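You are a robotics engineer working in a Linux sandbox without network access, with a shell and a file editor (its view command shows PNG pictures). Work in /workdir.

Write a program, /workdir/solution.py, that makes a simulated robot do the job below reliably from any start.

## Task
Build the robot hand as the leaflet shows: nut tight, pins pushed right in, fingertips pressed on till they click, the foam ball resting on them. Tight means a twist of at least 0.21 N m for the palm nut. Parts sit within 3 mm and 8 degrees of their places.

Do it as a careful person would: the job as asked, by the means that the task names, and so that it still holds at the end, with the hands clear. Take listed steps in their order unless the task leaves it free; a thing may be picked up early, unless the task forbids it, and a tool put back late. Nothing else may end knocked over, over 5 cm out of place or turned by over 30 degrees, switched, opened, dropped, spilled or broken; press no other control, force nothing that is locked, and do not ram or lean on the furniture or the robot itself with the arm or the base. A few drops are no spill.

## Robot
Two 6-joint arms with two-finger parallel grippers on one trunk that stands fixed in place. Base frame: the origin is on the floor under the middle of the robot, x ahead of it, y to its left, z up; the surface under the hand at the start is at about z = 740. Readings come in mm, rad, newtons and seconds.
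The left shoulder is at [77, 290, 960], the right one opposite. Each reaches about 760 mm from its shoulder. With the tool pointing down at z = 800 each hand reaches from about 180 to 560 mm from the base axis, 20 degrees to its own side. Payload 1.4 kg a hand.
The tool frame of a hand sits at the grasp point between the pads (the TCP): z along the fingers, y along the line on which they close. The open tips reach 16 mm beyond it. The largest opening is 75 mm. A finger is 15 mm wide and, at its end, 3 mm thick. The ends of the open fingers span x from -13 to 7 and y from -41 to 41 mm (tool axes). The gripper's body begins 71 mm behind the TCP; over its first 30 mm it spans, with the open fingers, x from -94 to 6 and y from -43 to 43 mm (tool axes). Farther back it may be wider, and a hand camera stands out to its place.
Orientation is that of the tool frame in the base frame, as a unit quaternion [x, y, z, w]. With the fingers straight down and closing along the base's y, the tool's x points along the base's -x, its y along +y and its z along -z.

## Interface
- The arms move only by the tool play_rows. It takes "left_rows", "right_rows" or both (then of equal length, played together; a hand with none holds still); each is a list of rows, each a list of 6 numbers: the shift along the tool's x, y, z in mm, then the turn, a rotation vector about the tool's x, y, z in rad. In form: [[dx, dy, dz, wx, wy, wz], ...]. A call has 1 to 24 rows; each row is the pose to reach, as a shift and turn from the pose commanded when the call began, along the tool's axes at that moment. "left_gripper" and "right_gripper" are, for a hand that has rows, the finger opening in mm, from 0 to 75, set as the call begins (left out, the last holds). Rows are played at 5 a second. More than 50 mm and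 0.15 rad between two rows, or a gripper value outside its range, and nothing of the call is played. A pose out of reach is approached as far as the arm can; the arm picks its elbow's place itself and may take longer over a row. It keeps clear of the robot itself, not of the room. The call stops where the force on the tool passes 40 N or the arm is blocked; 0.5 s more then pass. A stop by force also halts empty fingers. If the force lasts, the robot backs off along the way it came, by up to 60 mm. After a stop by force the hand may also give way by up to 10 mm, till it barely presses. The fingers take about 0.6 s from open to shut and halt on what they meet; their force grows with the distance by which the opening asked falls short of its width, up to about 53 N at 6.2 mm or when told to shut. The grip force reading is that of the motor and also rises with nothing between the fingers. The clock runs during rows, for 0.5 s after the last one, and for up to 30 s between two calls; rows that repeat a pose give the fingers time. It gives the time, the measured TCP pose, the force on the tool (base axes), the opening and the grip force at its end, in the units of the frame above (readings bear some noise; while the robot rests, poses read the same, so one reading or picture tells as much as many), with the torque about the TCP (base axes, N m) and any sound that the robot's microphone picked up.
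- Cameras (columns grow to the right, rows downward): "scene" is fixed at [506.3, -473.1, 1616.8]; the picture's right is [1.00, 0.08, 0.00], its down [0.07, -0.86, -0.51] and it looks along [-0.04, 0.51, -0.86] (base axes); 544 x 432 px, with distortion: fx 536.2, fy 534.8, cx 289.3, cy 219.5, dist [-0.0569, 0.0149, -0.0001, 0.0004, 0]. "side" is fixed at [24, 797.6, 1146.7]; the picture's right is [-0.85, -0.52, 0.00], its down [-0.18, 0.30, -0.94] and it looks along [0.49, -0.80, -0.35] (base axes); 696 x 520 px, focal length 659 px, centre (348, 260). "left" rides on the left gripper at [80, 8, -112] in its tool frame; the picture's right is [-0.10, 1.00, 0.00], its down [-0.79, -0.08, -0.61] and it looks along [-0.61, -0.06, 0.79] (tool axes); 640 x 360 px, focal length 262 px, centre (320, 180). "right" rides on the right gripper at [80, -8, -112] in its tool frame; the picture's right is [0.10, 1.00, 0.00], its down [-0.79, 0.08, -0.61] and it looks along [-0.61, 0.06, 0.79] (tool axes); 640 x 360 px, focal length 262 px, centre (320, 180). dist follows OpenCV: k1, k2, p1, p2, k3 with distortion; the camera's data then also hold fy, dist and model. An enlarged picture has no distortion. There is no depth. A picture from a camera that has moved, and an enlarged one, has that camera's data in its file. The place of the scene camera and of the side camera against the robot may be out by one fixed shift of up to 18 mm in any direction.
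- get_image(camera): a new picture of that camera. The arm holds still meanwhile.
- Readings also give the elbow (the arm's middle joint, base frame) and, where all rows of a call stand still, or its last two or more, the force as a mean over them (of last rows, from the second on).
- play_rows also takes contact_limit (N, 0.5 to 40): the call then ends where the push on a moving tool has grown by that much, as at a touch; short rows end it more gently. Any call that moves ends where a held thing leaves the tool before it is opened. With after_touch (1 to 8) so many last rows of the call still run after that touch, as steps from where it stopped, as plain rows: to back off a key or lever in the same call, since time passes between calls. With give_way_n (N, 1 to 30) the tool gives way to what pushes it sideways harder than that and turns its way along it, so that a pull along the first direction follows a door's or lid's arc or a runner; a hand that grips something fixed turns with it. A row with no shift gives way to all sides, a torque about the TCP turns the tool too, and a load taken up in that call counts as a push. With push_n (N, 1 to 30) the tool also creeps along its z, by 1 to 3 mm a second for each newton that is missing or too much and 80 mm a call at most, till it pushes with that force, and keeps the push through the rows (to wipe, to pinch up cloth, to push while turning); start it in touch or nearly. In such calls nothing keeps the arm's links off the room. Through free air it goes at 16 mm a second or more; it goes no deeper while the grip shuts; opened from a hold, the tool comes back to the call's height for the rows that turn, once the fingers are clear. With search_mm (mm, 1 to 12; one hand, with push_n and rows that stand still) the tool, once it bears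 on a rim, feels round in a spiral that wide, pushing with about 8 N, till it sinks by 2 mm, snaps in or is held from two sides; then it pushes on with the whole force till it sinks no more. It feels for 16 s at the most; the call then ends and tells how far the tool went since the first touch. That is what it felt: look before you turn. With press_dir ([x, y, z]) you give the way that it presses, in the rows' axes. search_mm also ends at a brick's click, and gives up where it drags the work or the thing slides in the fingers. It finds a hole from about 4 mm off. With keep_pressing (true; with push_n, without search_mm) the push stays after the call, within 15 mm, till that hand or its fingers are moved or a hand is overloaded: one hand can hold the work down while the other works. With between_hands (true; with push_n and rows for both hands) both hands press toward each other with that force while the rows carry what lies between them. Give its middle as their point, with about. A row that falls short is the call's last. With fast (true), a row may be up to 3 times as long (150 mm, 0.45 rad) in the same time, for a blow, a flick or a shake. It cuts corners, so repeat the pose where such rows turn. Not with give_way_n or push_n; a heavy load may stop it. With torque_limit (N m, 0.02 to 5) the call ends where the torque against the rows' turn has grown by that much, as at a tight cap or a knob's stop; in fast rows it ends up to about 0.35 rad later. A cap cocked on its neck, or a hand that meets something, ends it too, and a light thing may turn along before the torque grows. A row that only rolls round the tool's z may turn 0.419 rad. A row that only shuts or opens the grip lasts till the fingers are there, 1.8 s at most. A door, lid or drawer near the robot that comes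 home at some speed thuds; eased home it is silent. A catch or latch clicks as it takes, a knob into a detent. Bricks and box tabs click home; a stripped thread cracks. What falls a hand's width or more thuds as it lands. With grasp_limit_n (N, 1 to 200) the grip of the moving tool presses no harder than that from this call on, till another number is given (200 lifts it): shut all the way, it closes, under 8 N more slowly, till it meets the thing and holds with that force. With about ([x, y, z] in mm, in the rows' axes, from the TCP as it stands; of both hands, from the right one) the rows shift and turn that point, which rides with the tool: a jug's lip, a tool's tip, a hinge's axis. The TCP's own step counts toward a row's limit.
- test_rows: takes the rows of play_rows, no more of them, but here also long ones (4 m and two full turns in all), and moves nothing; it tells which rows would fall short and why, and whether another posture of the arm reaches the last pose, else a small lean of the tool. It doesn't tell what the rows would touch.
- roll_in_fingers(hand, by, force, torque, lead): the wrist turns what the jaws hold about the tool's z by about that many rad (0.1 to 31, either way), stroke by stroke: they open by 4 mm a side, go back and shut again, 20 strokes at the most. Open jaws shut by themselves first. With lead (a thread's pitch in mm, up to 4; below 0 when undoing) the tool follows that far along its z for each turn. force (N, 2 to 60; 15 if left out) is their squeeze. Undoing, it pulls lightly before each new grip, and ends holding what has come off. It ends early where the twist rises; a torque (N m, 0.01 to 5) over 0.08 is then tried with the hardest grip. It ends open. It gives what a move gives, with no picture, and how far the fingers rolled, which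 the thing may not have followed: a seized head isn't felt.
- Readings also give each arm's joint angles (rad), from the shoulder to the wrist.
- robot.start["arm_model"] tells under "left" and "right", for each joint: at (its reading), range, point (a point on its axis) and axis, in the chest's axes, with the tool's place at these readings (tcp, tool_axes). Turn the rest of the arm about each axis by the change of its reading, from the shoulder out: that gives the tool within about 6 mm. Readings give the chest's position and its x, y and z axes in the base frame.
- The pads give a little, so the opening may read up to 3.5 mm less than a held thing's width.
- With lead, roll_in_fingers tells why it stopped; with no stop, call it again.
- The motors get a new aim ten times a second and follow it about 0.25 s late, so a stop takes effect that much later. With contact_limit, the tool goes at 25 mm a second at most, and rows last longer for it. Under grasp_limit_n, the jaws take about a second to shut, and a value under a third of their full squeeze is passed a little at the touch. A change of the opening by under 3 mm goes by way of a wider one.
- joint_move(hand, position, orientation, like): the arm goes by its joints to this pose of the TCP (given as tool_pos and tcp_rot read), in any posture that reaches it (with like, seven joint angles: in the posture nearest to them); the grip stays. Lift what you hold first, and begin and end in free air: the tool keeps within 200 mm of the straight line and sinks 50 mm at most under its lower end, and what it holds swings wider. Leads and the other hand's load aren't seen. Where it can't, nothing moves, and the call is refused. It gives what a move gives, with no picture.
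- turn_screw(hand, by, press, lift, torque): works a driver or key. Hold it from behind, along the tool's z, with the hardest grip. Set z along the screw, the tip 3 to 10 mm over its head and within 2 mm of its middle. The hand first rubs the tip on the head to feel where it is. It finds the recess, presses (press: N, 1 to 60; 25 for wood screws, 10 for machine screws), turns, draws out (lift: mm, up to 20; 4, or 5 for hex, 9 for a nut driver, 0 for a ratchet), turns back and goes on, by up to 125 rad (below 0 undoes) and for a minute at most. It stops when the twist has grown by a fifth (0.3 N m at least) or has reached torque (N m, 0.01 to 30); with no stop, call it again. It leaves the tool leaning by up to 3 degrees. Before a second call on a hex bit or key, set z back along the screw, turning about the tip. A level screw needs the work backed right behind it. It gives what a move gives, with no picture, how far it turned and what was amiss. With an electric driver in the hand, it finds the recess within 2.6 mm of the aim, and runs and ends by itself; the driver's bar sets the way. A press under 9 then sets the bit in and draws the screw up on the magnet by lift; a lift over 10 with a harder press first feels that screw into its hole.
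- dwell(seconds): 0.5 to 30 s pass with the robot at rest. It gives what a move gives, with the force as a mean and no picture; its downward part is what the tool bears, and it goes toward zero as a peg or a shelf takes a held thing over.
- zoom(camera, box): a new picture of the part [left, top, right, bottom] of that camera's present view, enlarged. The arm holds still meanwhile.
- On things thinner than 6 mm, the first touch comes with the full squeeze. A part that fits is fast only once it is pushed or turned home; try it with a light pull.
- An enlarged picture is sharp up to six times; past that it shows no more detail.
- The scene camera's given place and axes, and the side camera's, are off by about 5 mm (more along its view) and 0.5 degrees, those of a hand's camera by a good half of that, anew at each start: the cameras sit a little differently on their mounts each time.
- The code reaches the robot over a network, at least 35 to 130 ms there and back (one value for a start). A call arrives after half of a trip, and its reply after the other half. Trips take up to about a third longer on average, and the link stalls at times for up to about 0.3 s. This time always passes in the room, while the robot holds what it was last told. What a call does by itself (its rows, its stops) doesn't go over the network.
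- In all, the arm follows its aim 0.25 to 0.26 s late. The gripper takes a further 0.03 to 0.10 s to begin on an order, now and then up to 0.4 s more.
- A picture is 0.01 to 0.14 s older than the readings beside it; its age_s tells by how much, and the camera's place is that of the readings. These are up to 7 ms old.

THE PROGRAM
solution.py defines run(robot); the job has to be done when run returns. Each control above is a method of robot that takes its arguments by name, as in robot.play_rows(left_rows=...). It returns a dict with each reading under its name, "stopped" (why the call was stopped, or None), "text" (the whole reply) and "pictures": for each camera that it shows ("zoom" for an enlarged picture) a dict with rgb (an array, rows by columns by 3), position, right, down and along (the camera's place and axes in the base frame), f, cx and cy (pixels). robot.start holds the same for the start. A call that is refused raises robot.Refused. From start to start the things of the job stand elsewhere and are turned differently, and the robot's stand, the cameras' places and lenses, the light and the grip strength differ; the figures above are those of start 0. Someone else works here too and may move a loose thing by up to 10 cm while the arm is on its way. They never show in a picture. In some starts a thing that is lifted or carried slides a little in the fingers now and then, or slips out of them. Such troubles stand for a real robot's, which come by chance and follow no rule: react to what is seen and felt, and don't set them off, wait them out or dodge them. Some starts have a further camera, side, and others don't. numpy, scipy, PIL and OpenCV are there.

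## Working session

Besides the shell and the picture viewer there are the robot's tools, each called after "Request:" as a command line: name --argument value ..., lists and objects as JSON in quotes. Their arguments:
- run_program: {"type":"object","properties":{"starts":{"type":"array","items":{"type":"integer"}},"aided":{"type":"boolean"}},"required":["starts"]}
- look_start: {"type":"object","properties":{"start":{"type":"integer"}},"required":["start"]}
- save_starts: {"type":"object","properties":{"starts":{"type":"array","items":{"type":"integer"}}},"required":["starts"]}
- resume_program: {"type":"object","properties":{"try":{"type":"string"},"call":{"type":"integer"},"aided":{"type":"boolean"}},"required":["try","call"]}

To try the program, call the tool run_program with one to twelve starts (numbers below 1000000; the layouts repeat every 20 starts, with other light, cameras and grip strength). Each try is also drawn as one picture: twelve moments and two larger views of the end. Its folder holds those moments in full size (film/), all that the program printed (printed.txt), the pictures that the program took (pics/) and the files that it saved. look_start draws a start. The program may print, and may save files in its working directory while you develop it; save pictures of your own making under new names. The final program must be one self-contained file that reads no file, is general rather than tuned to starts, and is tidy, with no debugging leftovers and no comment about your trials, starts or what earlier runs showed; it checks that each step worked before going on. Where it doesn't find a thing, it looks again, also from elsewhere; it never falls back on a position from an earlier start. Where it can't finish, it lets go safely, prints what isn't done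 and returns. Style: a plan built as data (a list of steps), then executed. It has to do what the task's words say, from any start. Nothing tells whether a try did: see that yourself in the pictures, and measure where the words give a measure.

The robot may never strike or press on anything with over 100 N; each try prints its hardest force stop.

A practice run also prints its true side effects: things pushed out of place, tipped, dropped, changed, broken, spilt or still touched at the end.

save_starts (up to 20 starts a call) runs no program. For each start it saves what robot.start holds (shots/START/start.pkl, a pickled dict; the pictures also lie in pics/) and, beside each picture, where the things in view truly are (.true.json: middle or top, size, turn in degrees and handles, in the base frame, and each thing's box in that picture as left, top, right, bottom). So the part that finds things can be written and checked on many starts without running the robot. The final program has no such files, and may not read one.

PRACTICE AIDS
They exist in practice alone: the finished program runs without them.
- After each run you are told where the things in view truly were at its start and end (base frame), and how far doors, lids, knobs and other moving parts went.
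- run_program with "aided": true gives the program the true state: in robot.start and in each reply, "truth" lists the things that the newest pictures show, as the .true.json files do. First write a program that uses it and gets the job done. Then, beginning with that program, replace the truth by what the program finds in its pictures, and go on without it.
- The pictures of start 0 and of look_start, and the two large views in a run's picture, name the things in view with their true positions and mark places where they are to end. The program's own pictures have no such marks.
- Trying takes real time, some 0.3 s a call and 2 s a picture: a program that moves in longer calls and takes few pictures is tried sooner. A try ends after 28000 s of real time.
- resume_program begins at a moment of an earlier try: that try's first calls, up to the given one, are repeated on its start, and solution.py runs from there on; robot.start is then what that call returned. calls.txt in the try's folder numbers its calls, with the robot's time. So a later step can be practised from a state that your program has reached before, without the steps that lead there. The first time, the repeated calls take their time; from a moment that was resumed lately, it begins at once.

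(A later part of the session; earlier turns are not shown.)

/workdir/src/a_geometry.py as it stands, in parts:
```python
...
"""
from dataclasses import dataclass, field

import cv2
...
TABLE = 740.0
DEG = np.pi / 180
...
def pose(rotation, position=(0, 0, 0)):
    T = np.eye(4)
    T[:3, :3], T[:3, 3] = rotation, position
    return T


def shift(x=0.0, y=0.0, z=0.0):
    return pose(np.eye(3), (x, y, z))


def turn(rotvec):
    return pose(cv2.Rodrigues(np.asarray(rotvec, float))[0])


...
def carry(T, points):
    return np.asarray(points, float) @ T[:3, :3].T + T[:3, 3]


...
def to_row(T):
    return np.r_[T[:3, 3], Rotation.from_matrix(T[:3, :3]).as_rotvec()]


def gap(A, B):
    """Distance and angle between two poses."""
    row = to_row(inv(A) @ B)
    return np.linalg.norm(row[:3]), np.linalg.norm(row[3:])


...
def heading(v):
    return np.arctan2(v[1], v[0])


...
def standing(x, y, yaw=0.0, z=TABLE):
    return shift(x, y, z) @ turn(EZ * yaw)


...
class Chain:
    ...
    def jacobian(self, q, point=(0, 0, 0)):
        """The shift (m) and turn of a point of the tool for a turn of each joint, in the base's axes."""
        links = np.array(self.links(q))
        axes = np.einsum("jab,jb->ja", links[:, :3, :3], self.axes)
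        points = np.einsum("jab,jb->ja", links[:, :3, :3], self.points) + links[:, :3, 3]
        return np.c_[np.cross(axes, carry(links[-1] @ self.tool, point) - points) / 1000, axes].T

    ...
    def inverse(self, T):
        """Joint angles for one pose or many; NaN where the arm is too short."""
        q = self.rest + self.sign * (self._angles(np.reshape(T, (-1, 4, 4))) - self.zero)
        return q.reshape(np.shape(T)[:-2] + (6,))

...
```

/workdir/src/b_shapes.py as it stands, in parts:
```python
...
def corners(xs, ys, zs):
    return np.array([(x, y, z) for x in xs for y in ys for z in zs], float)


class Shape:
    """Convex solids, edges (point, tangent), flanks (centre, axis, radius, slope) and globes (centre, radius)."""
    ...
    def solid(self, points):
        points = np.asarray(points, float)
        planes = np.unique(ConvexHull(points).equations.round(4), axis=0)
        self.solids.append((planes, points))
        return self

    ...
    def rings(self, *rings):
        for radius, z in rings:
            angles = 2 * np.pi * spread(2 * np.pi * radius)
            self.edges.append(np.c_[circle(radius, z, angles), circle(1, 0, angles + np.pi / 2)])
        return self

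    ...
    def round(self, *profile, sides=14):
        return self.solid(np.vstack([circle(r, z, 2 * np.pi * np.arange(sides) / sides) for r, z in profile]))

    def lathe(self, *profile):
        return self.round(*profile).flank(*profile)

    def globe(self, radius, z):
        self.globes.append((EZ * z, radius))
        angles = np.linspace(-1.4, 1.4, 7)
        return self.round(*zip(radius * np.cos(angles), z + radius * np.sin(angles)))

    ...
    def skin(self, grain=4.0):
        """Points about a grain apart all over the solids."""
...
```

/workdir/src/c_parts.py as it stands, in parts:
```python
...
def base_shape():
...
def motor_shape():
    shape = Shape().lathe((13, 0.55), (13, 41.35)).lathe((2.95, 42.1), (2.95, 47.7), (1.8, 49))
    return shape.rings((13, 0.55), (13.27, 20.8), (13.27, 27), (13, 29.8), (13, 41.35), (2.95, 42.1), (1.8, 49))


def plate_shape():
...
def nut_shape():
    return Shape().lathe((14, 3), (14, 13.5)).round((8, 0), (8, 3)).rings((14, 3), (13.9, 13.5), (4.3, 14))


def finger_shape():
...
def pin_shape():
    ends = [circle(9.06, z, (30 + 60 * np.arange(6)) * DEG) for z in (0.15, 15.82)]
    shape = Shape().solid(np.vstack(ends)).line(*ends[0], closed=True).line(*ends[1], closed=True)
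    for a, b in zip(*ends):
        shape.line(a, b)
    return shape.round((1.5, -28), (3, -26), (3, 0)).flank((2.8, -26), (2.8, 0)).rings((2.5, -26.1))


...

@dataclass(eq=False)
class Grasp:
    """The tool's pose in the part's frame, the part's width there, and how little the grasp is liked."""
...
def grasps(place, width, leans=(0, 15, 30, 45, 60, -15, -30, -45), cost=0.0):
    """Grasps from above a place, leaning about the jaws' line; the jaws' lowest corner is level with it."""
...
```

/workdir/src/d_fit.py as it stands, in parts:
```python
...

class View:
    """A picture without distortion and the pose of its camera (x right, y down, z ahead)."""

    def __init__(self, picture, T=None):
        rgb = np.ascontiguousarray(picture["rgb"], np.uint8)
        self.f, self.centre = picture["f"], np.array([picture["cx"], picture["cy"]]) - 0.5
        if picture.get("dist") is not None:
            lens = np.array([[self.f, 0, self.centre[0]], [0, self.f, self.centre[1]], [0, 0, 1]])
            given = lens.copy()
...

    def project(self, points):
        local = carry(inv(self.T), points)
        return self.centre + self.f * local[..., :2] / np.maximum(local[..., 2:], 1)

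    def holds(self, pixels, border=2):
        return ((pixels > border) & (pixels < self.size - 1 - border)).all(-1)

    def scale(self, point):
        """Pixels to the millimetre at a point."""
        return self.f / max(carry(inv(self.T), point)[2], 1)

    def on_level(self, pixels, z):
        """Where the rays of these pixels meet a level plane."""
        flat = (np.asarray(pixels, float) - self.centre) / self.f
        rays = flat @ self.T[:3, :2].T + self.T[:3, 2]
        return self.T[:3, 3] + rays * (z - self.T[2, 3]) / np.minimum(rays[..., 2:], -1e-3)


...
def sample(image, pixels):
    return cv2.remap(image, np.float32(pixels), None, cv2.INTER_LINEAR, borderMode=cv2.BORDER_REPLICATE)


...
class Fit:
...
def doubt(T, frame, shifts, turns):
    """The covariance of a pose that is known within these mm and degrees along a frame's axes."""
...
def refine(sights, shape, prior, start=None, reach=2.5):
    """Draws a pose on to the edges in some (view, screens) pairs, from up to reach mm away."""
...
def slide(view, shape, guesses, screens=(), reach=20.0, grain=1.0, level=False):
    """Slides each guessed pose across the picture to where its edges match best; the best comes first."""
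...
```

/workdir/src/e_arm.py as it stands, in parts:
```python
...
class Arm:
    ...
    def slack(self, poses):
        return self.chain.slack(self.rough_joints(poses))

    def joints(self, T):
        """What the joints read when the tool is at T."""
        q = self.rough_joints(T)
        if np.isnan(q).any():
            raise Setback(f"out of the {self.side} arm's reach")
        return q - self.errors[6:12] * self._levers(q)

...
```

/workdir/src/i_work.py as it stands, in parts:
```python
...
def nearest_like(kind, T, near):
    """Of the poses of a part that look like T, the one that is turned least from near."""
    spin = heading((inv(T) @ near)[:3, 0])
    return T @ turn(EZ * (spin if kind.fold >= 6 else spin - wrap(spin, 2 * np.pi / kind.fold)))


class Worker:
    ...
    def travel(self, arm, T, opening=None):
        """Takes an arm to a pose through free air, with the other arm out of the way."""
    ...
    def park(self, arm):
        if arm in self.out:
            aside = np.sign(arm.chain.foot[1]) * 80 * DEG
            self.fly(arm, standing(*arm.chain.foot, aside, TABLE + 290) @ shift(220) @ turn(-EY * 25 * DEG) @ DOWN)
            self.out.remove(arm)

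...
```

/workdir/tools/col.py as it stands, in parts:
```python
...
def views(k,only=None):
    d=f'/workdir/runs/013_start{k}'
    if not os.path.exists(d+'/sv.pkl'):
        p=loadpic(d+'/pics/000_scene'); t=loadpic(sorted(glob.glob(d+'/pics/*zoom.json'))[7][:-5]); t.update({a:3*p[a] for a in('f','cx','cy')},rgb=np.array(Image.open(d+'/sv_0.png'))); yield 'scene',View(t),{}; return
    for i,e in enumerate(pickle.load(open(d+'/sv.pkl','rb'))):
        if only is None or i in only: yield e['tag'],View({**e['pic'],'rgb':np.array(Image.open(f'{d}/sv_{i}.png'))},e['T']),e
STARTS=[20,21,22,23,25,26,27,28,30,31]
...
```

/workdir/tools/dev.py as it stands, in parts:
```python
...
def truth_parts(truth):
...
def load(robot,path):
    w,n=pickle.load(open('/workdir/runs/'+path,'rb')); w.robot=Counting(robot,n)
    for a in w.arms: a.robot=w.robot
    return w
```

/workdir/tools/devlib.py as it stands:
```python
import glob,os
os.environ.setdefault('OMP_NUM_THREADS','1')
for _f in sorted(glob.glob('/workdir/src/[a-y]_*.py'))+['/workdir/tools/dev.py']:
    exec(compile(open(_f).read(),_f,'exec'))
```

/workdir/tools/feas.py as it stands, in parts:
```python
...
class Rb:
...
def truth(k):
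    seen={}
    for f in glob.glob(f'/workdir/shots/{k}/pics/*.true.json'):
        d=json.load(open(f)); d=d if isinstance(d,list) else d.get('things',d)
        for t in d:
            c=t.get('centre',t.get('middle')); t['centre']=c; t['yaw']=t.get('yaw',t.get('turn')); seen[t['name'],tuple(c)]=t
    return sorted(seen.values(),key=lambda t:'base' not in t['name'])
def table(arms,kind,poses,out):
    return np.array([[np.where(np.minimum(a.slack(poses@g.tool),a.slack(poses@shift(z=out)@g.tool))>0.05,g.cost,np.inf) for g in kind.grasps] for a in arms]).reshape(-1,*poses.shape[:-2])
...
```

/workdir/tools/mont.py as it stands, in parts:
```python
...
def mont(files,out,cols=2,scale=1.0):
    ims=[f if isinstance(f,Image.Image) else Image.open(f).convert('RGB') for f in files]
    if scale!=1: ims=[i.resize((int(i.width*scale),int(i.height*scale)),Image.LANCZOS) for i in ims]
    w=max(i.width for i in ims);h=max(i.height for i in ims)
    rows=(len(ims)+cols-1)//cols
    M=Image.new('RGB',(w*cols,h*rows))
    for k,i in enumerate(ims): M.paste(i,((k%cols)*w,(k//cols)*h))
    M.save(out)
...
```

View /workdir/v/a.png

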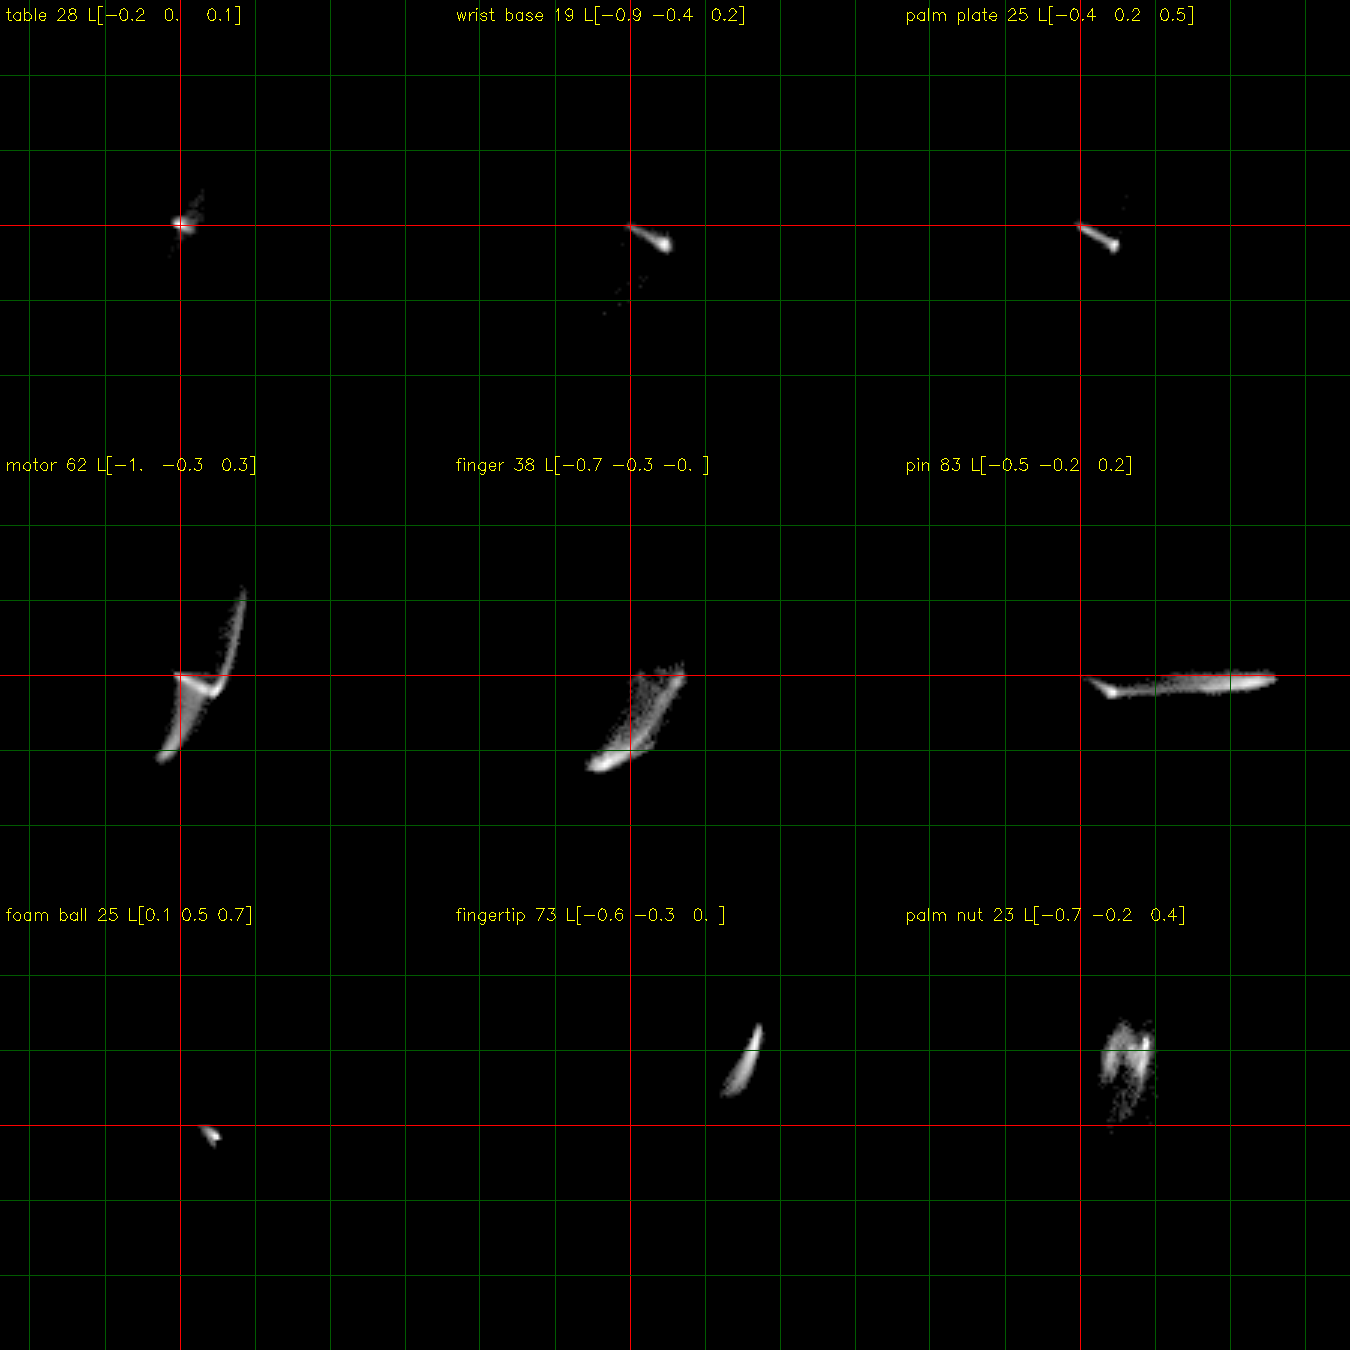

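```bash
cd /workdir; python - <<'EOF'
s=open('src/c_parts.py').read()
a=s.index("@dataclass(eq=False)\nclass Kind")
s=s[:a]+'''GREEN, GREY, BLUE, RED, ORANGE, BRASS, WOOD, KNOWN = range(8)
QUARTER, HALF, FLAT = turn(EZ * 90 * DEG), turn(EZ * 180 * DEG), turn(-EY * 90 * DEG)


@dataclass(eq=False)
class Kind:
    """A sort of part. It enters its seat along its own -z and first meets it depth mm from home."""
    name: str
    shape: Shape
    colour: int
    fold: int
    depth: float
    grasps: list
    rests: tuple = (EYE,)
    squeeze: float = 200.0
    weight: float = 0.0

    def __post_init__(self):
        points = self.shape.points()
        self.middle = (points.min(0) + points.max(0)) / 2 * (1 if self.fold == 1 else EZ)
        self.radius = np.linalg.norm(points - self.middle, axis=1).max()
        self.turns = np.array([turn(EZ * 2 * np.pi * k / self.fold) for k in range(self.fold)])
        self.skin = self.shape.skin()

    def resting(self, rest, place, step):
        """The poses that look different, a step of yaw apart, with the middle over a place on the table."""
        period = 2 * np.pi / self.fold if abs(rest[2, 2]) > 0.9 else 2 * np.pi
        centred = shift(*-carry(rest, self.middle)[:2]) @ rest
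        return [standing(*place[:2], yaw) @ centred for yaw in np.arange(0, period - 0.01 if period > 1 else 0.01, step)]


BASE = Kind("wrist base", base_shape(), GREY, 3, 0, grasps(shift(z=60), 8, (0, 15, 30, 45)), weight=13)
MOTOR = Kind("motor", motor_shape(), GREY, 24, 17, grasps(shift(z=21), 26), (EYE, shift(z=13) @ FLAT), weight=1)
PLATE = Kind("palm plate", plate_shape(), GREY, 3, 21,
             [g for way in (QUARTER, QUARTER @ HALF) for g in grasps(shift(53, 0, 11) @ way, 28)], weight=2)
NUT = Kind("palm nut", nut_shape(), BRASS, 24, 14, grasps(shift(z=3), 28))
FINGER = Kind("finger", finger_shape(), BLUE, 1, 24, [g for way in (EYE, HALF) for g in grasps(shift(z=52) @ way, 14)],
              (shift(z=7.3) @ turn(-EY * 3 * DEG),))
PIN = Kind("pin", pin_shape(), RED, 6, 28,
           [g for way in (EYE, HALF) for g in grasps(inv(FLAT) @ shift(-9, 0, -5.5) @ way, 18.1)], (shift(z=7.9) @ FLAT,))
TIP = Kind("fingertip", Shape().lathe((8, 0), (8, 12.3)).globe(8, 12.3).rings((8, 0)), ORANGE, 24, 9,
           grasps(shift(z=3), 16), (EYE, shift(z=8) @ FLAT))
BALL = Kind("foam ball", Shape().globe(24.9, 25), GREY, 24, 9, grasps(shift(z=15), 50), squeeze=8)
HOLDER = Shape().solid(corners((-13, 13), (-13, 13), (-1, 21)))
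'''
open('src/c_parts.py','w').write(s)
EOF
cat > src/f_find.py <<'EOF'


# ---------------------------------------------------------------- finding parts anywhere in a picture

TINTS = ((GREEN, 0, 0), (GREY, 0.22, 0.12), (BLUE, -0.05, 0.45), (RED, 0.8, 0.07), (ORANGE, 0.78, -0.35),
         (ORANGE, 0.85, -0.6), (BRASS, 0.25, -0.4), (BRASS, 0.42, -0.55), (WOOD, 0.45, -0.1))
CELL = 3.0
GRID = np.moveaxis(np.mgrid[140:950:CELL, -600:750:CELL], 0, -1)


def tint(view):
    """Names the colour of each pixel, taking the table's green as the measure of the light."""
    logs = np.log(cv2.GaussianBlur(view.rgb.astype(np.float32), (0, 0), 1) + 6)
    chroma = logs[..., ::2] - logs[..., 1:2]
    greenness = -chroma.sum(2) * (chroma[..., 0] - chroma[..., 1] < 0.5)
    chroma -= np.median(chroma[greenness >= np.percentile(greenness, 93) - 0.13], axis=0)
    nearest = np.argmin([((chroma - np.float32(t[1:])) ** 2).sum(2) for t in TINTS], axis=0)
    return np.uint8([t[0] for t in TINTS])[nearest]


def shadow(view, shape, T=EYE, swell=0.0):
    """The pixels that a shape covers, with a rim of swell mm."""
    mask = np.zeros(view.rgb.shape[:2], np.uint8)
    for _, points in shape.solids:
        hull = cv2.convexHull(np.int32(np.clip(view.project(carry(T, points)), -2e4, 2e4).round()))
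        cv2.fillConvexPoly(mask, hull, 1)
        if swell:
            cv2.polylines(mask, [hull], True, 1, int(np.clip(2 * swell * view.scale(carry(T, points[0])), 1, 99)))
    return mask > 0


def from_above(view, mask, z):
    """A mask of pixels as it falls on the cells of a level plane."""
    pixels = view.project(np.dstack([GRID, np.full(GRID.shape[:2], z)]))
    return sample(np.float32(mask), pixels) * view.holds(pixels)


def spots(view, colours, kind, z, count):
    """The places on a level where patches of a part's colour and size stand out."""
    mask = (colours == kind.colour) | (colours == BLUE) & (kind is MOTOR)
    inner, outer = from_above(view, mask, z), from_above(view, (colours == GREEN) | (colours >= WOOD), z)
    size = min(kind.radius, np.sqrt(len(kind.skin)) * 1.3) / CELL
    strength = cv2.GaussianBlur(inner, (0, 0), 0.45 * size) * cv2.GaussianBlur(outer, (0, 0), 1.1 * size)
    for _ in range(count):
        cell = np.unravel_index(strength.argmax(), strength.shape)
        if strength[cell] < 0.05:
            return
        yield GRID[cell]
        strength[np.linalg.norm(GRID - GRID[cell], axis=2) < size * CELL] = 0


def likeness(view, colours, kind, fit, screens):
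    """How well the edges, the colour and the surroundings agree with a part in this pose."""
    body, seen = shadow(view, kind.shape, fit.T), colours != KNOWN
    for screen in screens:
        seen &= ~shadow(view, screen)
    inside, rim = colours[body & seen], colours[shadow(view, kind.shape, fit.T, 5) & ~body & seen]
    if len(inside) < 0.3 * body.sum() or not len(rim) or not view.holds(view.project(carry(fit.T, kind.middle))):
        return 0.0
    filled = np.mean((inside == kind.colour) | (inside == BLUE) & (kind is MOTOR)) * (1.4 if kind is PIN else 1)
    banded = min(1, 0.5 + 6 * np.mean(inside == BLUE)) if kind is MOTOR else 1
    return fit.score * min(1, filled / 0.75) * min(1, np.mean(rim != kind.colour) / 0.55) * banded


def find(view, colours, kind, rests, screens):
    """The best match for a part, lying in one of these ways, in all of a picture."""
    best = Fit(EYE, None)
    grain = max(0.5 + kind.radius / 70, 1 / view.scale(view.on_level(view.centre, TABLE)) * 0.8)
    for rest in rests:
        for place in spots(view, colours, kind, TABLE + carry(rest, kind.middle)[2], 6):
            for T in slide(view, kind.shape, kind.resting(rest, place, 10 * DEG), screens, 0.55 * kind.radius, grain, True)[:3]:
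                covers = [*screens, Shape().add(HOLDER, T)] if rest is FINGER.rests[0] else screens
                prior = Fit(T, doubt(T, shift(*carry(T, kind.middle)), (10, 10, 0.5), (0.7, 0.7, 10)))
                fit = refine([(view, covers)], kind.shape, prior, reach=3 * grain)
                if fit.score > best.score:
                    fit.score = likeness(view, colours, kind, fit, covers[len(screens):])
                    best = max(best, fit, key=lambda f: f.score)
    return best
EOF
cat > tools/t_find.py <<'EOF'
from col import *
ims=[]
for k in STARTS:
    for tag,v,e in views(k,(0,)):
        t0=time.time(); c=tint(v); tr=truth_parts(truth(k%20)); scr=[]; out=[]; items=[]
        for kind,n in((BASE,1),(PLATE,1),(FINGER,3),(BALL,1),(MOTOR,3),(NUT,1),(PIN,3),(TIP,3)):
            o=[]
            for i in range(n+1):
                f=find(v,c,kind,kind.rests[:1],scr)
                if i==n: o.append(f'({f.score:.2f})'); break
                p=min((p for p in tr if p.kind is kind),key=lambda p:np.linalg.norm(p.centre-carry(f.T,kind.middle))); d=carry(f.T,kind.middle)-p.centre
                if kind is BASE: d0=d
                a=gap(nearest_like(kind,f.T,p.T),p.T)[1]/DEG; e=np.linalg.norm(d-d0)
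                o.append(f'{f.score:.2f}'+(f'!{e:.0f}/{a:.0f}' if e>8 or a>5 else '')); c[shadow(v,kind.shape,f.T,1)]=KNOWN; scr.append(Shape().add(kind.shape,f.T)); items.append((kind.shape,f.T))
            out.append(kind.name.split()[-1]+' '+' '.join(o))
        print(k,d0[:2],round(time.time()-t0),' | '.join(out))
EOF
python tools/t_find.py
```

```text
20 [-5.4 -9.8] 19 base 0.54 (0.19) | plate 0.60 (0.18) | finger 0.67!9/5 0.67 0.64 (0.04) | ball 0.71!11/0 (0.04) | motor 0.66 0.66 0.43 (0.04) | nut 0.74 (0.04) | pin 0.77 0.75!9/2 0.72!32/175 (0.00) | fingertip 0.95 0.94!9/0 0.93 (0.00)
21 [  3.5 -12.9] 20 base 0.71 (0.19) | plate 0.67 (0.19) | finger 0.71 0.69 0.71 (0.13) | ball 0.90 (0.46) | motor 0.71 0.69 0.64 (0.15) | nut 0.77 (0.00) | pin 0.82!28/179 0.76 0.69 (0.00) | fingertip 0.95 0.94 0.94 (0.20)
22 [-8.3  6. ] 17 base 0.68 (0.10) | plate 0.64 (0.11) | finger 0.74 0.73 0.71 (0.11) | ball 0.89 (0.08) | motor 0.69 0.68 0.65 (0.08) | nut 0.82 (0.31) | pin 0.76 0.75 0.74 (0.00) | fingertip 0.94 0.92 0.90 (0.00)
23 [ 15.2 -13.4] 19 base 0.47 (0.09) | plate 0.47 (0.13) | finger 0.63!17/5 0.64!17/4 0.67!17/4 (0.10) | ball 0.57!12/0 (0.35) | motor 0.76 0.60 0.60 (0.08) | nut 0.61 (0.00) | pin 0.70!10/1 0.68!10/2 0.68!8/2 (0.00) | fingertip 0.91!9/0 0.91 0.90!8/0 (0.00)
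25 [-1.7  2.9] 18 base 0.55 (0.10) | plate 0.65 (0.12) | finger 0.65 0.65!3/178 0.56 (0.05) | ball 0.56!9/0 (0.04) | motor 0.01!800/0 0.59 0.61 (0.58) | nut 0.80 (0.03) | pin 0.84 0.80 0.78 (0.00) | fingertip 0.91 0.91 0.90 (0.00)
26 [-2.   3.2] 19 base 0.77 (0.09) | plate 0.57 (0.11) | finger 0.76 0.77 0.76 (0.12) | ball 0.85 (0.10) | motor 0.74 0.73 0.69 (0.08) | nut 0.87 (0.29) | pin 0.77!29/179 0.76 0.72 (0.00) | fingertip 0.95 0.95 0.93 (0.28)
27 [ 1.1 -0.6] 20 base 0.65 (0.05) | plate 0.66 (0.11) | finger 0.71 0.70 0.68 (0.10) | ball 0.77 (0.10) | motor 0.71 0.70 0.69 (0.10) | nut 0.79 (0.27) | pin 0.73 0.73 0.26 (0.00) | fingertip 0.94 0.93 0.88 (0.00)
28 [ 1.2 22.5] 19 base 0.60 (0.07) | plate 0.09!299/12 (0.06) | finger 0.61 0.60 0.60 (0.15) | ball 0.54 (0.26) | motor 0.75!9/1 0.68 0.67!11/1 (0.17) | nut 0.86!8/1 (0.15) | pin 0.81 0.74!31/179 0.68!29/180 (0.00) | fingertip 0.91 0.90 0.90 (0.00)
30 [ 8.4 -1.9] 22 base 0.71 (0.17) | plate 0.73 (0.17) | finger 0.76 0.75 0.76 (0.07) | ball 0.86 (0.46) | motor 0.69 0.67 0.64 (0.18) | nut 0.77 (0.25) | pin 0.77 0.68 0.65 (0.00) | fingertip 0.95 0.95 0.94 (0.00)
31 [13.3 -9.8] 19 base 0.71 (0.10) | plate 0.52 (0.14) | finger 0.71 0.72 0.72 (0.13) | ball 0.82 (0.09) | motor 0.68 0.67 0.65 (0.07) | nut 0.80 (0.25) | pin 0.77 0.68 0.65 (0.00) | fingertip 0.96 0.96 0.95 (0.00)
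```

```bash
cd /workdir; python - <<'EOF'
s=open('src/c_parts.py').read()
s=s.replace("GREEN, GREY, BLUE, RED, ORANGE, BRASS, WOOD, KNOWN = range(8)","GREEN, LIGHT, DARK, BLUE, RED, ORANGE, BRASS, WOOD, KNOWN = range(9)")
s=s.replace("    colour: int\n","    colours: dict\n")
s=s.replace('''"""A sort of part. It enters its seat along its own -z and first meets it depth mm from home."""''','''"""A sort of part, with the least share of each of its colours.

    It enters its seat along its own -z and first meets it depth mm from home.
    """''')
s=s.replace("base_shape(), GREY,","base_shape(), {LIGHT: 0.1, DARK: 0.2},").replace("motor_shape(), GREY,","motor_shape(), {LIGHT: 0.01, DARK: 0.1, BLUE: 0.05},").replace("plate_shape(), GREY,","plate_shape(), {LIGHT: 0.5},")
s=s.replace("nut_shape(), BRASS,","nut_shape(), {BRASS: 0.6},").replace("finger_shape(), BLUE,","finger_shape(), {BLUE: 0.9},").replace("pin_shape(), RED,","pin_shape(), {RED: 0.4},").replace("ORANGE, 24","{ORANGE: 0.6}, 24").replace("25), GREY,","25), {LIGHT: 0.85},")
open('src/c_parts.py','w').write(s)
s=open('src/a_geometry.py').read()
s=s.replace("from dataclasses import dataclass, field\n","from copy import copy\nfrom dataclasses import dataclass\nfrom functools import cached_property\nfrom itertools import permutations\n")
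open('src/a_geometry.py','w').write(s)
s=open('src/d_fit.py').read()
s=s.replace('''class View:''','''TINTS = ((GREEN, 0, 0), (LIGHT, 0.2, 0.11), (BLUE, -0.03, 0.42), (RED, 0.8, 0.07), (ORANGE, 0.78, -0.35),
         (ORANGE, 0.85, -0.6), (BRASS, 0.25, -0.4), (BRASS, 0.42, -0.55), (WOOD, 0.45, -0.1))


class View:''')
s=s.replace('''    def project(self''','''    @cached_property
    def colours(self):
        """The name of each pixel's colour, with the table's green as the measure of the light."""
        logs = np.log(cv2.GaussianBlur(self.rgb.astype(np.float32), (0, 0), 1) + 6)
        shades = logs @ np.float32([[1, 0, 0.33], [-1, -1, 0.33], [0, 1, 0.33]])
        greenness = -(shades[..., 0] + shades[..., 1]) * (shades[..., 0] - shades[..., 1] < 0.5)
        shades -= np.median(shades[greenness >= np.percentile(greenness, 93) - 0.13], axis=0)
        nearest = np.argmin([((shades[..., :2] - np.float32(t[1:])) ** 2).sum(2) for t in TINTS], axis=0)
        names = np.uint8([t[0] for t in TINTS])[nearest]
        return np.where((names == LIGHT) & (shades[..., 2] < -0.3), np.uint8(DARK), names)

    def crop(self, centre, radius):
        """The part of the view round a point."""
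        half = 1.3 * radius * self.scale(centre)
        middle = np.clip(self.project(centre), 0, self.size)
        low, high = np.int32(np.clip([middle - half, middle + half], 0, self.size))
        part = copy(self)
        part.rgb, part.tones, part.colours = (a[low[1]:high[1], low[0]:high[0]] for a in (self.rgb, self.tones, self.colours))
        part.centre, part.size = self.centre - low, high - low
        return part

    def project(self''')
open('src/d_fit.py','w').write(s)
EOF
cat > src/f_find.py <<'EOF'


# ---------------------------------------------------------------- finding parts anywhere in a picture

CELL = 3.0
GRID = np.moveaxis(np.mgrid[140:950:CELL, -600:750:CELL], 0, -1)


def shadow(view, shape, T=EYE, swell=0.0):
    """The pixels that a shape covers, with a rim of swell mm."""
    mask = np.zeros(view.rgb.shape[:2], np.uint8)
    for _, points in shape.solids:
        hull = cv2.convexHull(np.int32(np.clip(view.project(carry(T, points)), -2e4, 2e4).round()))
        cv2.fillConvexPoly(mask, hull, 1)
        if swell:
            cv2.polylines(mask, [hull], True, 1, int(np.clip(2 * swell * view.scale(carry(T, points[0])), 1, 99)))
    return mask > 0


def from_above(view, mask, z):
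    """A mask of pixels as it falls on the cells of a level plane."""
    pixels = view.project(np.dstack([GRID, np.full(GRID.shape[:2], z)]))
    return sample(np.float32(mask), pixels) * view.holds(pixels)


def spots(view, kind, z, count=12):
    """The places on a level where patches of a part's colours and size stand out from the table."""
    inner = from_above(view, np.isin(view.colours, list(kind.colours)), z)
    outer = from_above(view, np.isin(view.colours, (GREEN, WOOD, KNOWN)), z)
    size = min(kind.radius, 1.3 * np.sqrt(len(kind.skin))) / CELL
    strength = cv2.GaussianBlur(inner, (0, 0), 0.45 * size) * cv2.GaussianBlur(outer, (0, 0), 1.3 * size) ** 2
    for _ in range(count):
        cell = np.unravel_index(strength.argmax(), strength.shape)
        if strength[cell] < 0.02:
            return
        yield np.r_[GRID[cell], z]
        strength[np.linalg.norm(GRID - GRID[cell], axis=2) < size * CELL] = 0


def likeness(view, kind, T):
    """How well the colours in and round a part's outline agree with this pose."""
    body, seen = shadow(view, kind.shape, T), view.colours != KNOWN
    for cover in holders(kind, T):
        seen &= ~shadow(view, cover)
    inside, rim = view.colours[body & seen], view.colours[shadow(view, kind.shape, T, 6) & ~body & seen]
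    if len(inside) <= 0.3 * body.sum() or not len(rim) or not view.holds(view.project(carry(T, kind.middle))):
        return 0.0
    shares = [min(1, np.mean(inside == colour) / least) for colour, least in kind.colours.items()]
    return np.mean(inside != GREEN) ** 2 * min(shares) * np.sqrt(1 - np.isin(rim, list(kind.colours)).mean())


def holders(kind, T):
    """The rack's holder, for a finger that stands in one."""
    return [Shape().add(HOLDER, T)] if kind is FINGER and T[2, 2] > 0.9 and T[2, 3] < TABLE + 20 else []


def find(view, kind, rests, screens=(), height=2.0):
    """The best match in all of a picture for a part that rests in one of these ways."""
    best = Fit(EYE, None)
    for rest in rests:
        for place in spots(view, kind, TABLE + carry(rest, kind.middle)[2]):
            near = view.crop(place, 1.5 * kind.radius + 8)
            grain = max(0.5 + kind.radius / 60, 0.8 / view.scale(place))
            poses = slide(near, kind.shape, kind.resting(rest, place, 8 * DEG), screens, 5 + 0.5 * kind.radius, grain, True)
            ranks = [likeness(near, kind, T) * 0.985 ** k for k, T in enumerate(poses)]
            for T in (poses[k] for k in np.argsort(ranks)[:-4:-1] if ranks[k] > max(0.25, best.score)):
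                prior = Fit(T, doubt(T, shift(*place), (10, 10, height), (0.7, 0.7, 10)))
                fit = refine([(near, [*screens, *holders(kind, T)])], kind.shape, prior, reach=3 * grain)
                fit.score *= likeness(near, kind, fit.T)
                best = max(best, fit, key=lambda f: f.score)
    return best
EOF
cat > tools/t_find.py <<'EOF'
from col import *
ims=[]
for k in STARTS:
    for tag,v,e in views(k,(0,)):
        t0=time.time(); tr=truth_parts(truth(k%20)); scr=[]; out=[]; items=[]
        v.T[2,3]-=find(v,BASE,BASE.rests,height=15).T[2,3]-TABLE
        for kind,n in((BASE,1),(PLATE,1),(FINGER,3),(BALL,1),(MOTOR,3),(NUT,1),(PIN,3),(TIP,3)):
            o=[]
            for i in range(n+1):
                f=find(v,kind,kind.rests[:1],scr)
                if i==n: o.append(f'({f.score:.2f})'); break
                p=min((p for p in tr if p.kind is kind),key=lambda p:np.linalg.norm(p.centre-carry(f.T,kind.middle))); d=carry(f.T,kind.middle)-p.centre
                if kind is BASE: d0=d
                a=gap(nearest_like(kind,f.T,p.T),p.T)[1]/DEG; e=np.linalg.norm(d-d0)
                o.append(f'{f.score:.2f}'[1:]+(f'!{e:.0f}/{a:.0f}' if e>8 or a>5 else '')); v.colours[shadow(v,kind.shape,f.T,1)]=KNOWN; scr.append(Shape().add(kind.shape,f.T)); items.append((kind.shape,f.T))
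            out.append(kind.name.split()[-1]+' '+' '.join(o))
        print(k,d0[:2],round(time.time()-t0),'|'.join(out))
EOF
python tools/t_find.py
```

```text
20 [-2.8 -1.7] 21 base .63 (0.07)|plate .46 (0.08)|finger .68 .69 .67 (0.00)|ball .86 (0.10)|motor .40 .29 .00!807/0 (0.00)|nut .68 (0.00)|pin .72 .66 .63 (0.00)|fingertip .95 .94 .94 (0.00)
21 [  4.  -11.8] 21 base .62 (0.03)|plate .50 (0.14)|finger .62 .63 .68 (0.00)|ball .86 (0.11)|motor .42 .41 .41 (0.00)|nut .72 (0.00)|pin .75 .70 .59 (0.00)|fingertip .95 .95 .94 (0.00)
22 [-9.9  2.2] 23 base .62 (0.02)|plate .37 (0.09)|finger .70 .68 .65 (0.00)|ball .91 (0.12)|motor .42 .41 .40 (0.00)|nut .76 (0.28)|pin .68 .67 .65 (0.00)|fingertip .94 .92 .90 (0.00)
23 [8.  0.2] 25 base .56 (0.03)|plate .31 (0.08)|finger .55 .53 .61 (0.00)|ball .79 (0.16)|motor .50 .44 .42 (0.00)|nut .74 (0.00)|pin .64 .63 .54 (0.00)|fingertip .94 .94 .93 (0.00)
25 [ 1.4 -0.7] 21 base .61 (0.03)|plate .42 (0.08)|finger .64 .64 .55 (0.00)|ball .80 (0.14)|motor .35 .34 .33 (0.00)|nut .72 (0.00)|pin .77 .73 .71 (0.00)|fingertip .90 .91 .90 (0.00)
26 [-2.1  2.8] 24 base .62 (0.03)|plate .28 (0.08)|finger .68 .72 .69 (0.00)|ball .88 (0.10)|motor .47 .43 .38 (0.00)|nut .81 (0.28)|pin .69 .68 .60 (0.00)|fingertip .95 .95 .94 (0.00)
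27 [ 0.2 -1.7] 22 base .54 (0.05)|plate .42 (0.11)|finger .65 .65 .62 (0.00)|ball .86 (0.11)|motor .44 .44 .44 (0.00)|nut .71 (0.25)|pin .70 .69 .33 (0.00)|fingertip .93 .93 .88 (0.00)
28 [ 2. 14.] 25 base .56 (0.04)|plate .30 (0.12)|finger .67 .67!9/3 .63 (0.00)|ball .89 (0.14)|motor .43 .38 .36 (0.00)|nut .78 (0.14)|pin .69 .68 .55 (0.00)|fingertip .92 .92 .92 (0.00)
30 [7.9 0.2] 21 base .60 (0.03)|plate .46 (0.13)|finger .66 .65 .71 (0.00)|ball .84 (0.12)|motor .44 .37 .36 (0.00)|nut .69 (0.19)|pin .71 .63 .63 (0.00)|fingertip .96 .96 .95 (0.00)
31 [13.5 -8.8] 25 base .57 (0.02)|plate .27 (0.08)|finger .63 .66 .70 (0.00)|ball .80 (0.11)|motor .41 .40 .40 (0.00)|nut .71 (0.24)|pin .65 .57 .51 (0.00)|fingertip .95 .95 .95 (0.00)
```

```bash
cd /workdir; cat > tools/t2.py <<'EOF'
from col import *
PAL=np.uint8([(0,120,0),(255,255,255),(40,40,40),(0,0,255),(255,0,0),(255,128,0),(255,255,0),(150,100,60),(255,0,255)]); ims=[]
for k in (20,26,31):
    for tag,v,e in views(k,(0,)):
        for p in truth_parts(truth(k%20)):
            if p.kind in(MOTOR,PLATE):
                c=v.crop(p.centre,p.kind.radius+10); ims.append(Image.fromarray(np.hstack([c.rgb,PAL[c.colours]])).resize((440,220)))
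mont(ims,'v/a.png',4)
EOF
python tools/t2.py
```

```text
(no output)
```

View /workdir/v/a.png

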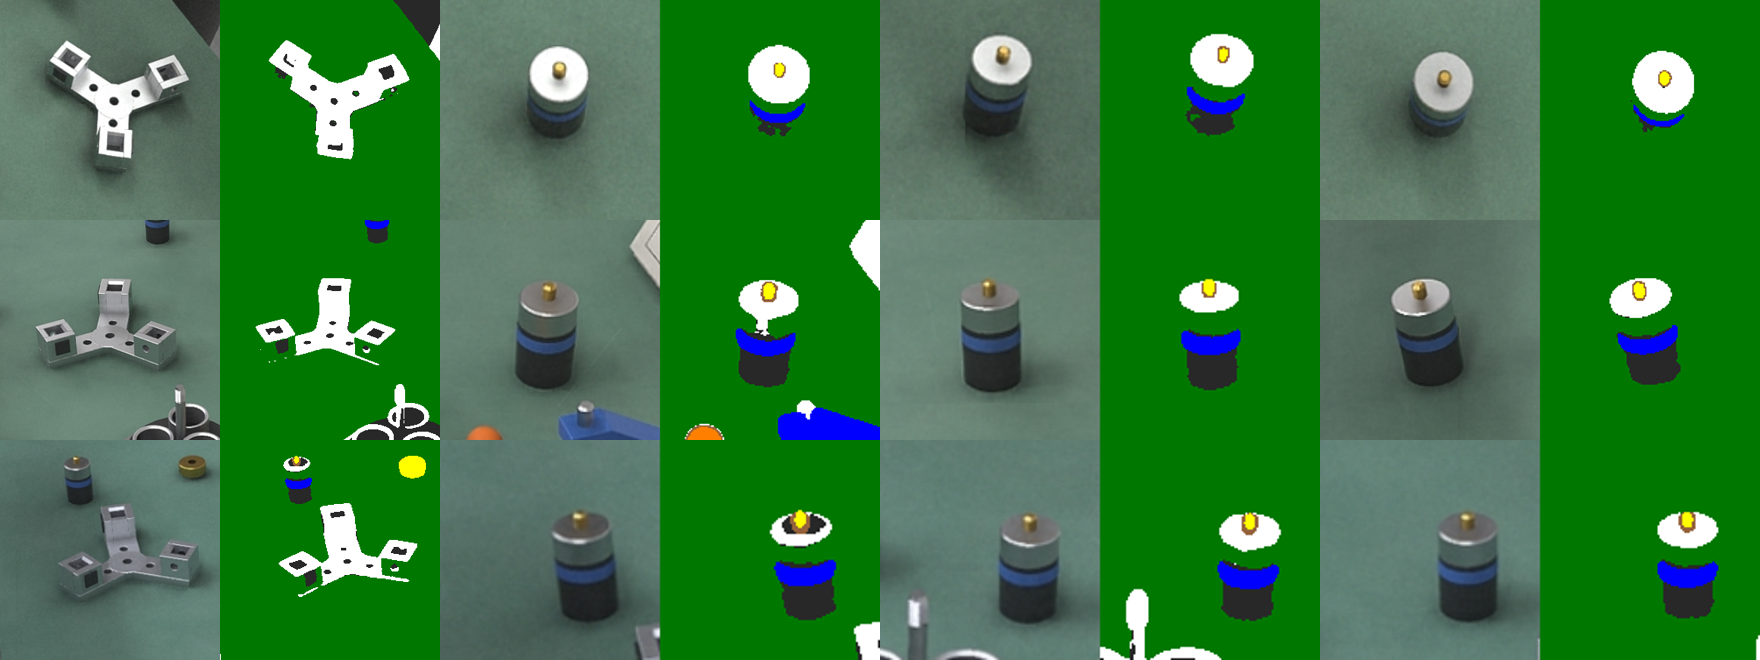

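```bash
cd /workdir; grep -v -E "^  fit|^===" runs/012_start4/dev.txt | cut -c1-110 | sed -n '1,10p;26,90p'; python - <<'EOF'
import sys; sys.path.insert(0,'/workdir/tools')
from feas import *
w=Worker(Rb(4)); a=w.arms[0]
np.set_printoptions(precision=2)
for lean in (0,30):
    T=standing(*a.chain.foot,0,830)@shift(400)@turn(-EY*lean*DEG)@DOWN; J=a.chain.jacobian(a.joints(T)); print((J/a.SPRINGS@J.T)[:3,:3]*1000)
EOF
```

```text
motor left True 0.0 0.01 0 0.0 s
width 25.0
before [-0.9  0.4 19.7] [-1.3, 0.9, -0.7] [-0.01, 0.03, 0.03] 25.0
13 [ 0.5 -0.3 14.9] [-1.3, 0.3, -0.1] [-0.02, 0.0, -0.01] 25.0
5.5 [ 0.5 -0.7  6.7] [0.6, -0.2, -1.7] [0.0, 0.02, -0.03] 25.0
-2 [ 0.3 -0.4 -0.4] [0.2, -0.7, 1.6] [-0.01, 0.04, -0.01] 25.0
F4 [ 1.4  0.9 -1.1] [1.5, -0.8, 5.7] [-0.04, 0.09, 0.01] 25.0
motor seated [-0.  -0.3 -0.8  0.   0.  -0. ] 0.78
motor left True 0.0 0.0 0 0.0 s
width 25.0
motor seated [-0.1 -0.1 -3.1  0.2  0.4  0. ] 0.65
palm plate left True 0.0 0.16 8 0.1 s
width 27.7
before [-0.7  0.2 25.9] [-0.8, -0.2, -0.6] [0.07, -0.01, -0.01] 27.7
17 [-0.   0.1 17.3] [1.8, 0.4, -1.1] [0.05, 0.02, -0.04] 27.7
7.5 [-0.3 -0.1  7.6] [-0.2, 0.0, -1.2] [0.04, 0.0, -0.01] 27.7
-2 [ 0.5 -0.5  0.3] [1.3, 1.1, 1.6] [-0.14, -0.03, -0.01] 27.7
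F3 [ 0.6 -0.4 -0.4] [1.2, 1.3, 5.2] [-0.38, 0.05, -0.03] 27.7
palm plate seated [-0.4 -0.1 -0.1 -0.3  0.5 -0.3] 0.78
palm nut left True 0.0 0.48 0 0.2 s
width 26.9
   call 222 play_rows stopped in row 13 (left hand): the torque grew by the amount asked; the commanded pose i
tight [-1.9  1.2  0.3] [-0.5, -2.2, 0.4] [0.18, 0.13, 0.34] 26.2
palm nut seated [-0.2 -0.2  0.3  0.2  1.7 -0.4] 0.69
[[inf inf inf]
 [0.7 1.3 inf]
 [0.3 0.3 0.3]]
finger left True 0.39 0.33 3 0.0 s
width 13.0
before [ 0.3  0.4 29.3] [-1.4, 0.1, -0.5] [-0.01, 0.01, 0.0] 13.0
20 [ 1.7  0.  22.7] [0.6, 0.0, -0.3] [0.06, 0.0, 0.0] 13.0
9.0 [ 1.8 -0.9 11.7] [0.1, 0.2, -0.2] [-0.01, 0.02, 0.03] 13.0
-2 [ 1.1 -1.1  2.7] [-1.2, 1.7, 1.7] [-0.02, 0.0, 0.02] 13.0
F4 [1.3 0.  0.4] [-1.4, 0.9, 6.5] [-0.01, -0.02, 0.02] 13.0
F8 [ 1.1  0.5 -0.7] [-1.3, 0.7, 6.4] [-0.12, -0.13, 0.05] 13.0
F12 [ 0.3  1.6 -2.1] [-1.6, 0.9, 11.8] [-0.12, -0.1, -0.02] 13.0
F0 [ 1.2 -0.9  1.4] [-2.1, 1.6, 1.1] [-0.09, -0.08, 0.05] 13.0
F-4 [ 2.4 -0.6  2.5] [-1.3, 1.1, -2.3] [-0.01, 0.01, 0.05] 13.0
F3 [1.9 0.8 0.7] [-3.2, 0.9, 4.0] [-0.04, -0.03, 0.05] 13.0
finger seated [-0.5  0.1 -4.7 -0.1 -0.   0.3] 0.66
finger right True 0.14 0.14 2 0.0 s
width 13.2
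before [-1.2  0.2 24.8] [1.9, 3.3, -0.6] [0.0, 0.0, 0.07] 13.0
20 [ 0.5  1.4 18.7] [0.7, 1.2, -0.6] [0.02, -0.04, -0.01] 13.0
9.0 [0.1 1.8 7.5] [2.0, 1.0, -0.1] [0.01, 0.04, 0.03] 13.0
-2 [0.1 1.5 2.7] [1.0, 1.2, 1.6] [0.01, 0.01, 0.02] 13.0
F4 [0.2 0.4 0.4] [-3.0, -3.4, 3.2] [0.09, 0.01, -0.02] 13.0
F8 [-2.1  1.3 -0.9] [0.6, -1.5, 8.1] [0.03, 0.0, 0.03] 13.0
F12 [-1.2 -0.7 -2.4] [-1.1, -2.4, 10.8] [0.11, 0.03, 0.04] 13.0
F0 [-1.2  1.6  2.2] [-0.8, -2.7, 1.8] [-0.04, 0.05, 0.06] 13.0
F-4 [-0.6  1.5  8.8] [1.7, 3.1, 0.5] [-0.12, 0.06, 0.04] 13.0
F3 [-1.   1.2  1.4] [1.3, 0.5, 2.6] [0.0, 0.03, 0.02] 13.0
finger seated [-0.6  0.2  1.5  1.4 -3.1  1.4] 0.73
pin left True 0.1 0.48 8 0.2 s
width 17.0
before [-23.7 -21.3   0.9] [0.5, -0.4, 0.3] [0.04, 0.0, -0.01] 17.0
24 [-21.2 -19.1  -0.8] [-1.8, -0.2, 0.1] [-0.01, 0.0, 0.04] 17.0
11.0 [-14.1 -11.8  -2.5] [-0.8, -0.4, -1.8] [-0.06, 0.02, -0.01] 17.0
-2 [-5.5 -4.  -2.2] [0.1, -3.0, -2.9] [-0.04, -0.01, 0.01] 17.0
F2 [-1.7 -1.2 -2.1] [0.1, -2.2, -2.8] [-0.04, 0.08, -0.05] 17.0
F4 [-0.3  0.2 -2. ] [-1.1, -2.9, -2.1] [-0.11, 0.08, -0.05] 17.0
F6 [ 0.4  0.5 -2. ] [-2.1, -3.4, -1.8] [-0.11, 0.12, -0.01] 17.0
F8 [ 8.   7.1 -0.5] [0.6, -5.4, -4.3] [-0.26, 0.27, 0.04] 17.0
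pin seated [ 0.1  0.6  6.6  0.4 -0.1  3. ] 0.3
pin right False 0.01 0.01 0 0.6 s
pin left True 0.01 0.45 8 0.1 s
width 16.8
[[ 7.25 -0.    0.38]
 [-0.    4.98  0.  ]
 [ 0.38  0.    2.49]]
[[7.2  0.   3.91]
 [0.   4.99 0.  ]
 [3.91 0.   3.61]]
```

```bash
cd /workdir; cat > solution.py <<'EOF'
import sys; sys.path.insert(0,'/workdir/tools')
from put import *
def run(robot):
    w=Worker(robot); L,R=w.arms; w.park(R); w.travel(L,standing(380,150,-.4,930)@DOWN); rng=np.random.default_rng(0); out=[]
    while len(out)<450:
        p=rng.uniform((150,-250,750),(340,520,1050)); T=standing(*p[:2],heading(p[:2]-L.chain.foot),p[2])@turn(-EY*rng.uniform(-20,45)*DEG)@turn(EX*rng.uniform(-30,30)*DEG)@DOWN@turn(EZ*rng.uniform(-115,115)*DEG)
        if L.chain.slack(L.chain.inverse(T))<0.05: continue
        r=robot.test_rows(left_rows=[to_row(inv(L.sent)@T).tolist()]); out.append((T,r['text']))
    pickle.dump(out,open('t.pkl','wb'))
EOF
```

```text
(no output)
```

Request:
run_program --starts '[27]' --aided true

```text
start 27: the program ran to its end; ended at 47 s after 452 calls; force stops 0; side effects: none; picture: runs/014_start27/film.png
truly, at the start (base frame, mm): wrist base middle [251.0, 153.0, 787.0], turned 84.0 degrees; palm plate middle [325.0, 383.0, 755.0], turned -143.0 degrees; finger motor middle [562.0, 311.0, 764.0], turned -113.0 degrees; robot finger middle [505.0, 103.0, 795.0], turned 1.0 degrees; knuckle pin middle [388.0, 126.0, 748.0], turned -94.0 degrees; finger motor middle [423.0, 243.0, 764.0], turned -172.0 degrees; robot finger middle [505.0, 43.0, 795.0], turned 1.0 degrees; knuckle pin middle [371.0, 28.0, 748.0], turned -66.0 degrees; finger motor middle [467.0, 369.0, 764.0], turned 19.0 degrees; robot finger middle [506.0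, -17.0, 795.0], turned 1.0 degrees; knuckle pin middle [254.0, -80.0, 748.0], turned -112.0 degrees; small foam ball middle [440.0, -258.0, 765.0], turned 68.0 degrees; fingertip middle [282.0, 29.0, 750.0], turned -81.0 degrees; fingertip middle [426.0, 61.0, 750.0], turned -114.0 degrees; fingertip middle [461.0, -109.0, 750.0], turned -125.0 degrees; palm nut middle [307.0, 551.0, 747.0], turned -132.0 degrees
truly, at the end (base frame, mm): wrist base middle [251.0, 153.0, 787.0], turned 84.0 degrees; palm plate middle [325.0, 383.0, 755.0], turned -143.0 degrees; finger motor middle [562.0, 311.0, 764.0], turned -113.0 degrees; robot finger middle [505.0, 103.0, 795.0], turned 1.0 degrees; knuckle pin middle [388.0, 126.0, 748.0], turned -94.0 degrees; finger motor middle [423.0, 243.0, 764.0], turned -172.0 degrees; robot finger middle [505.0, 43.0, 795.0], turned 1.0 degrees; knuckle pin middle [371.0, 28.0, 748.0], turned -66.0 degrees; finger motor middle [467.0, 369.0, 764.0], turned 19.0 degrees; robot finger middle [506.0, -17.0, 795.0], turned 1.0 degrees; knuckle pin middle [254.0, -80.0, 748.0], turned -112.0 degrees; small foam ball middle [440.0, -258.0, 765.0], turned 68.0 degrees; fingertip middle [282.0, 29.0, 750.0], turned -81.0 degrees; fingertip middle [426.0, 61.0, 750.0], turned -114.0 degrees; fingertip middle [461.0, -109.0, 750.0], turned -125.0 degrees; palm nut middle [307.0, 551.0, 747.0], turned -132.0 degrees
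```

```bash
cd /workdir; python - <<'EOF'
import pickle,re,collections
o=pickle.load(open('runs/014_start27/t.pkl','rb'))
c=collections.Counter(re.sub(r'-?[\d.]+','N',t)[:330] for _,t in o)
for k,v in c.most_common(8): print(v,k)
EOF
```

```text
365 every row is in reach
44 left hand would fall short: row N (row N: the arm would meet the robot's body; short by N mm and N rad; no clear posture reaches the last pose from here; it does with the tool turned by [N, N, N] rad about the base axes)
34 left hand would fall short: row N (row N: the arm would meet the robot's body; short by N mm and N rad; no clear posture reaches the last pose from here)
3 left hand would fall short: row N (row N: the arm would meet the robot's body; short by N mm and N rad; another posture of the arm reaches the last pose)
2 left hand would fall short: row N (row N: the arm would meet the other arm; short by N mm and N rad; no clear posture reaches the last pose from here; it does with the tool turned by [N, N, N] rad about the base axes)
2 left hand would fall short: row N (row N: joint N at its end (N is at the shoulder); short by N mm and N rad; another posture of the arm reaches the last pose)
```

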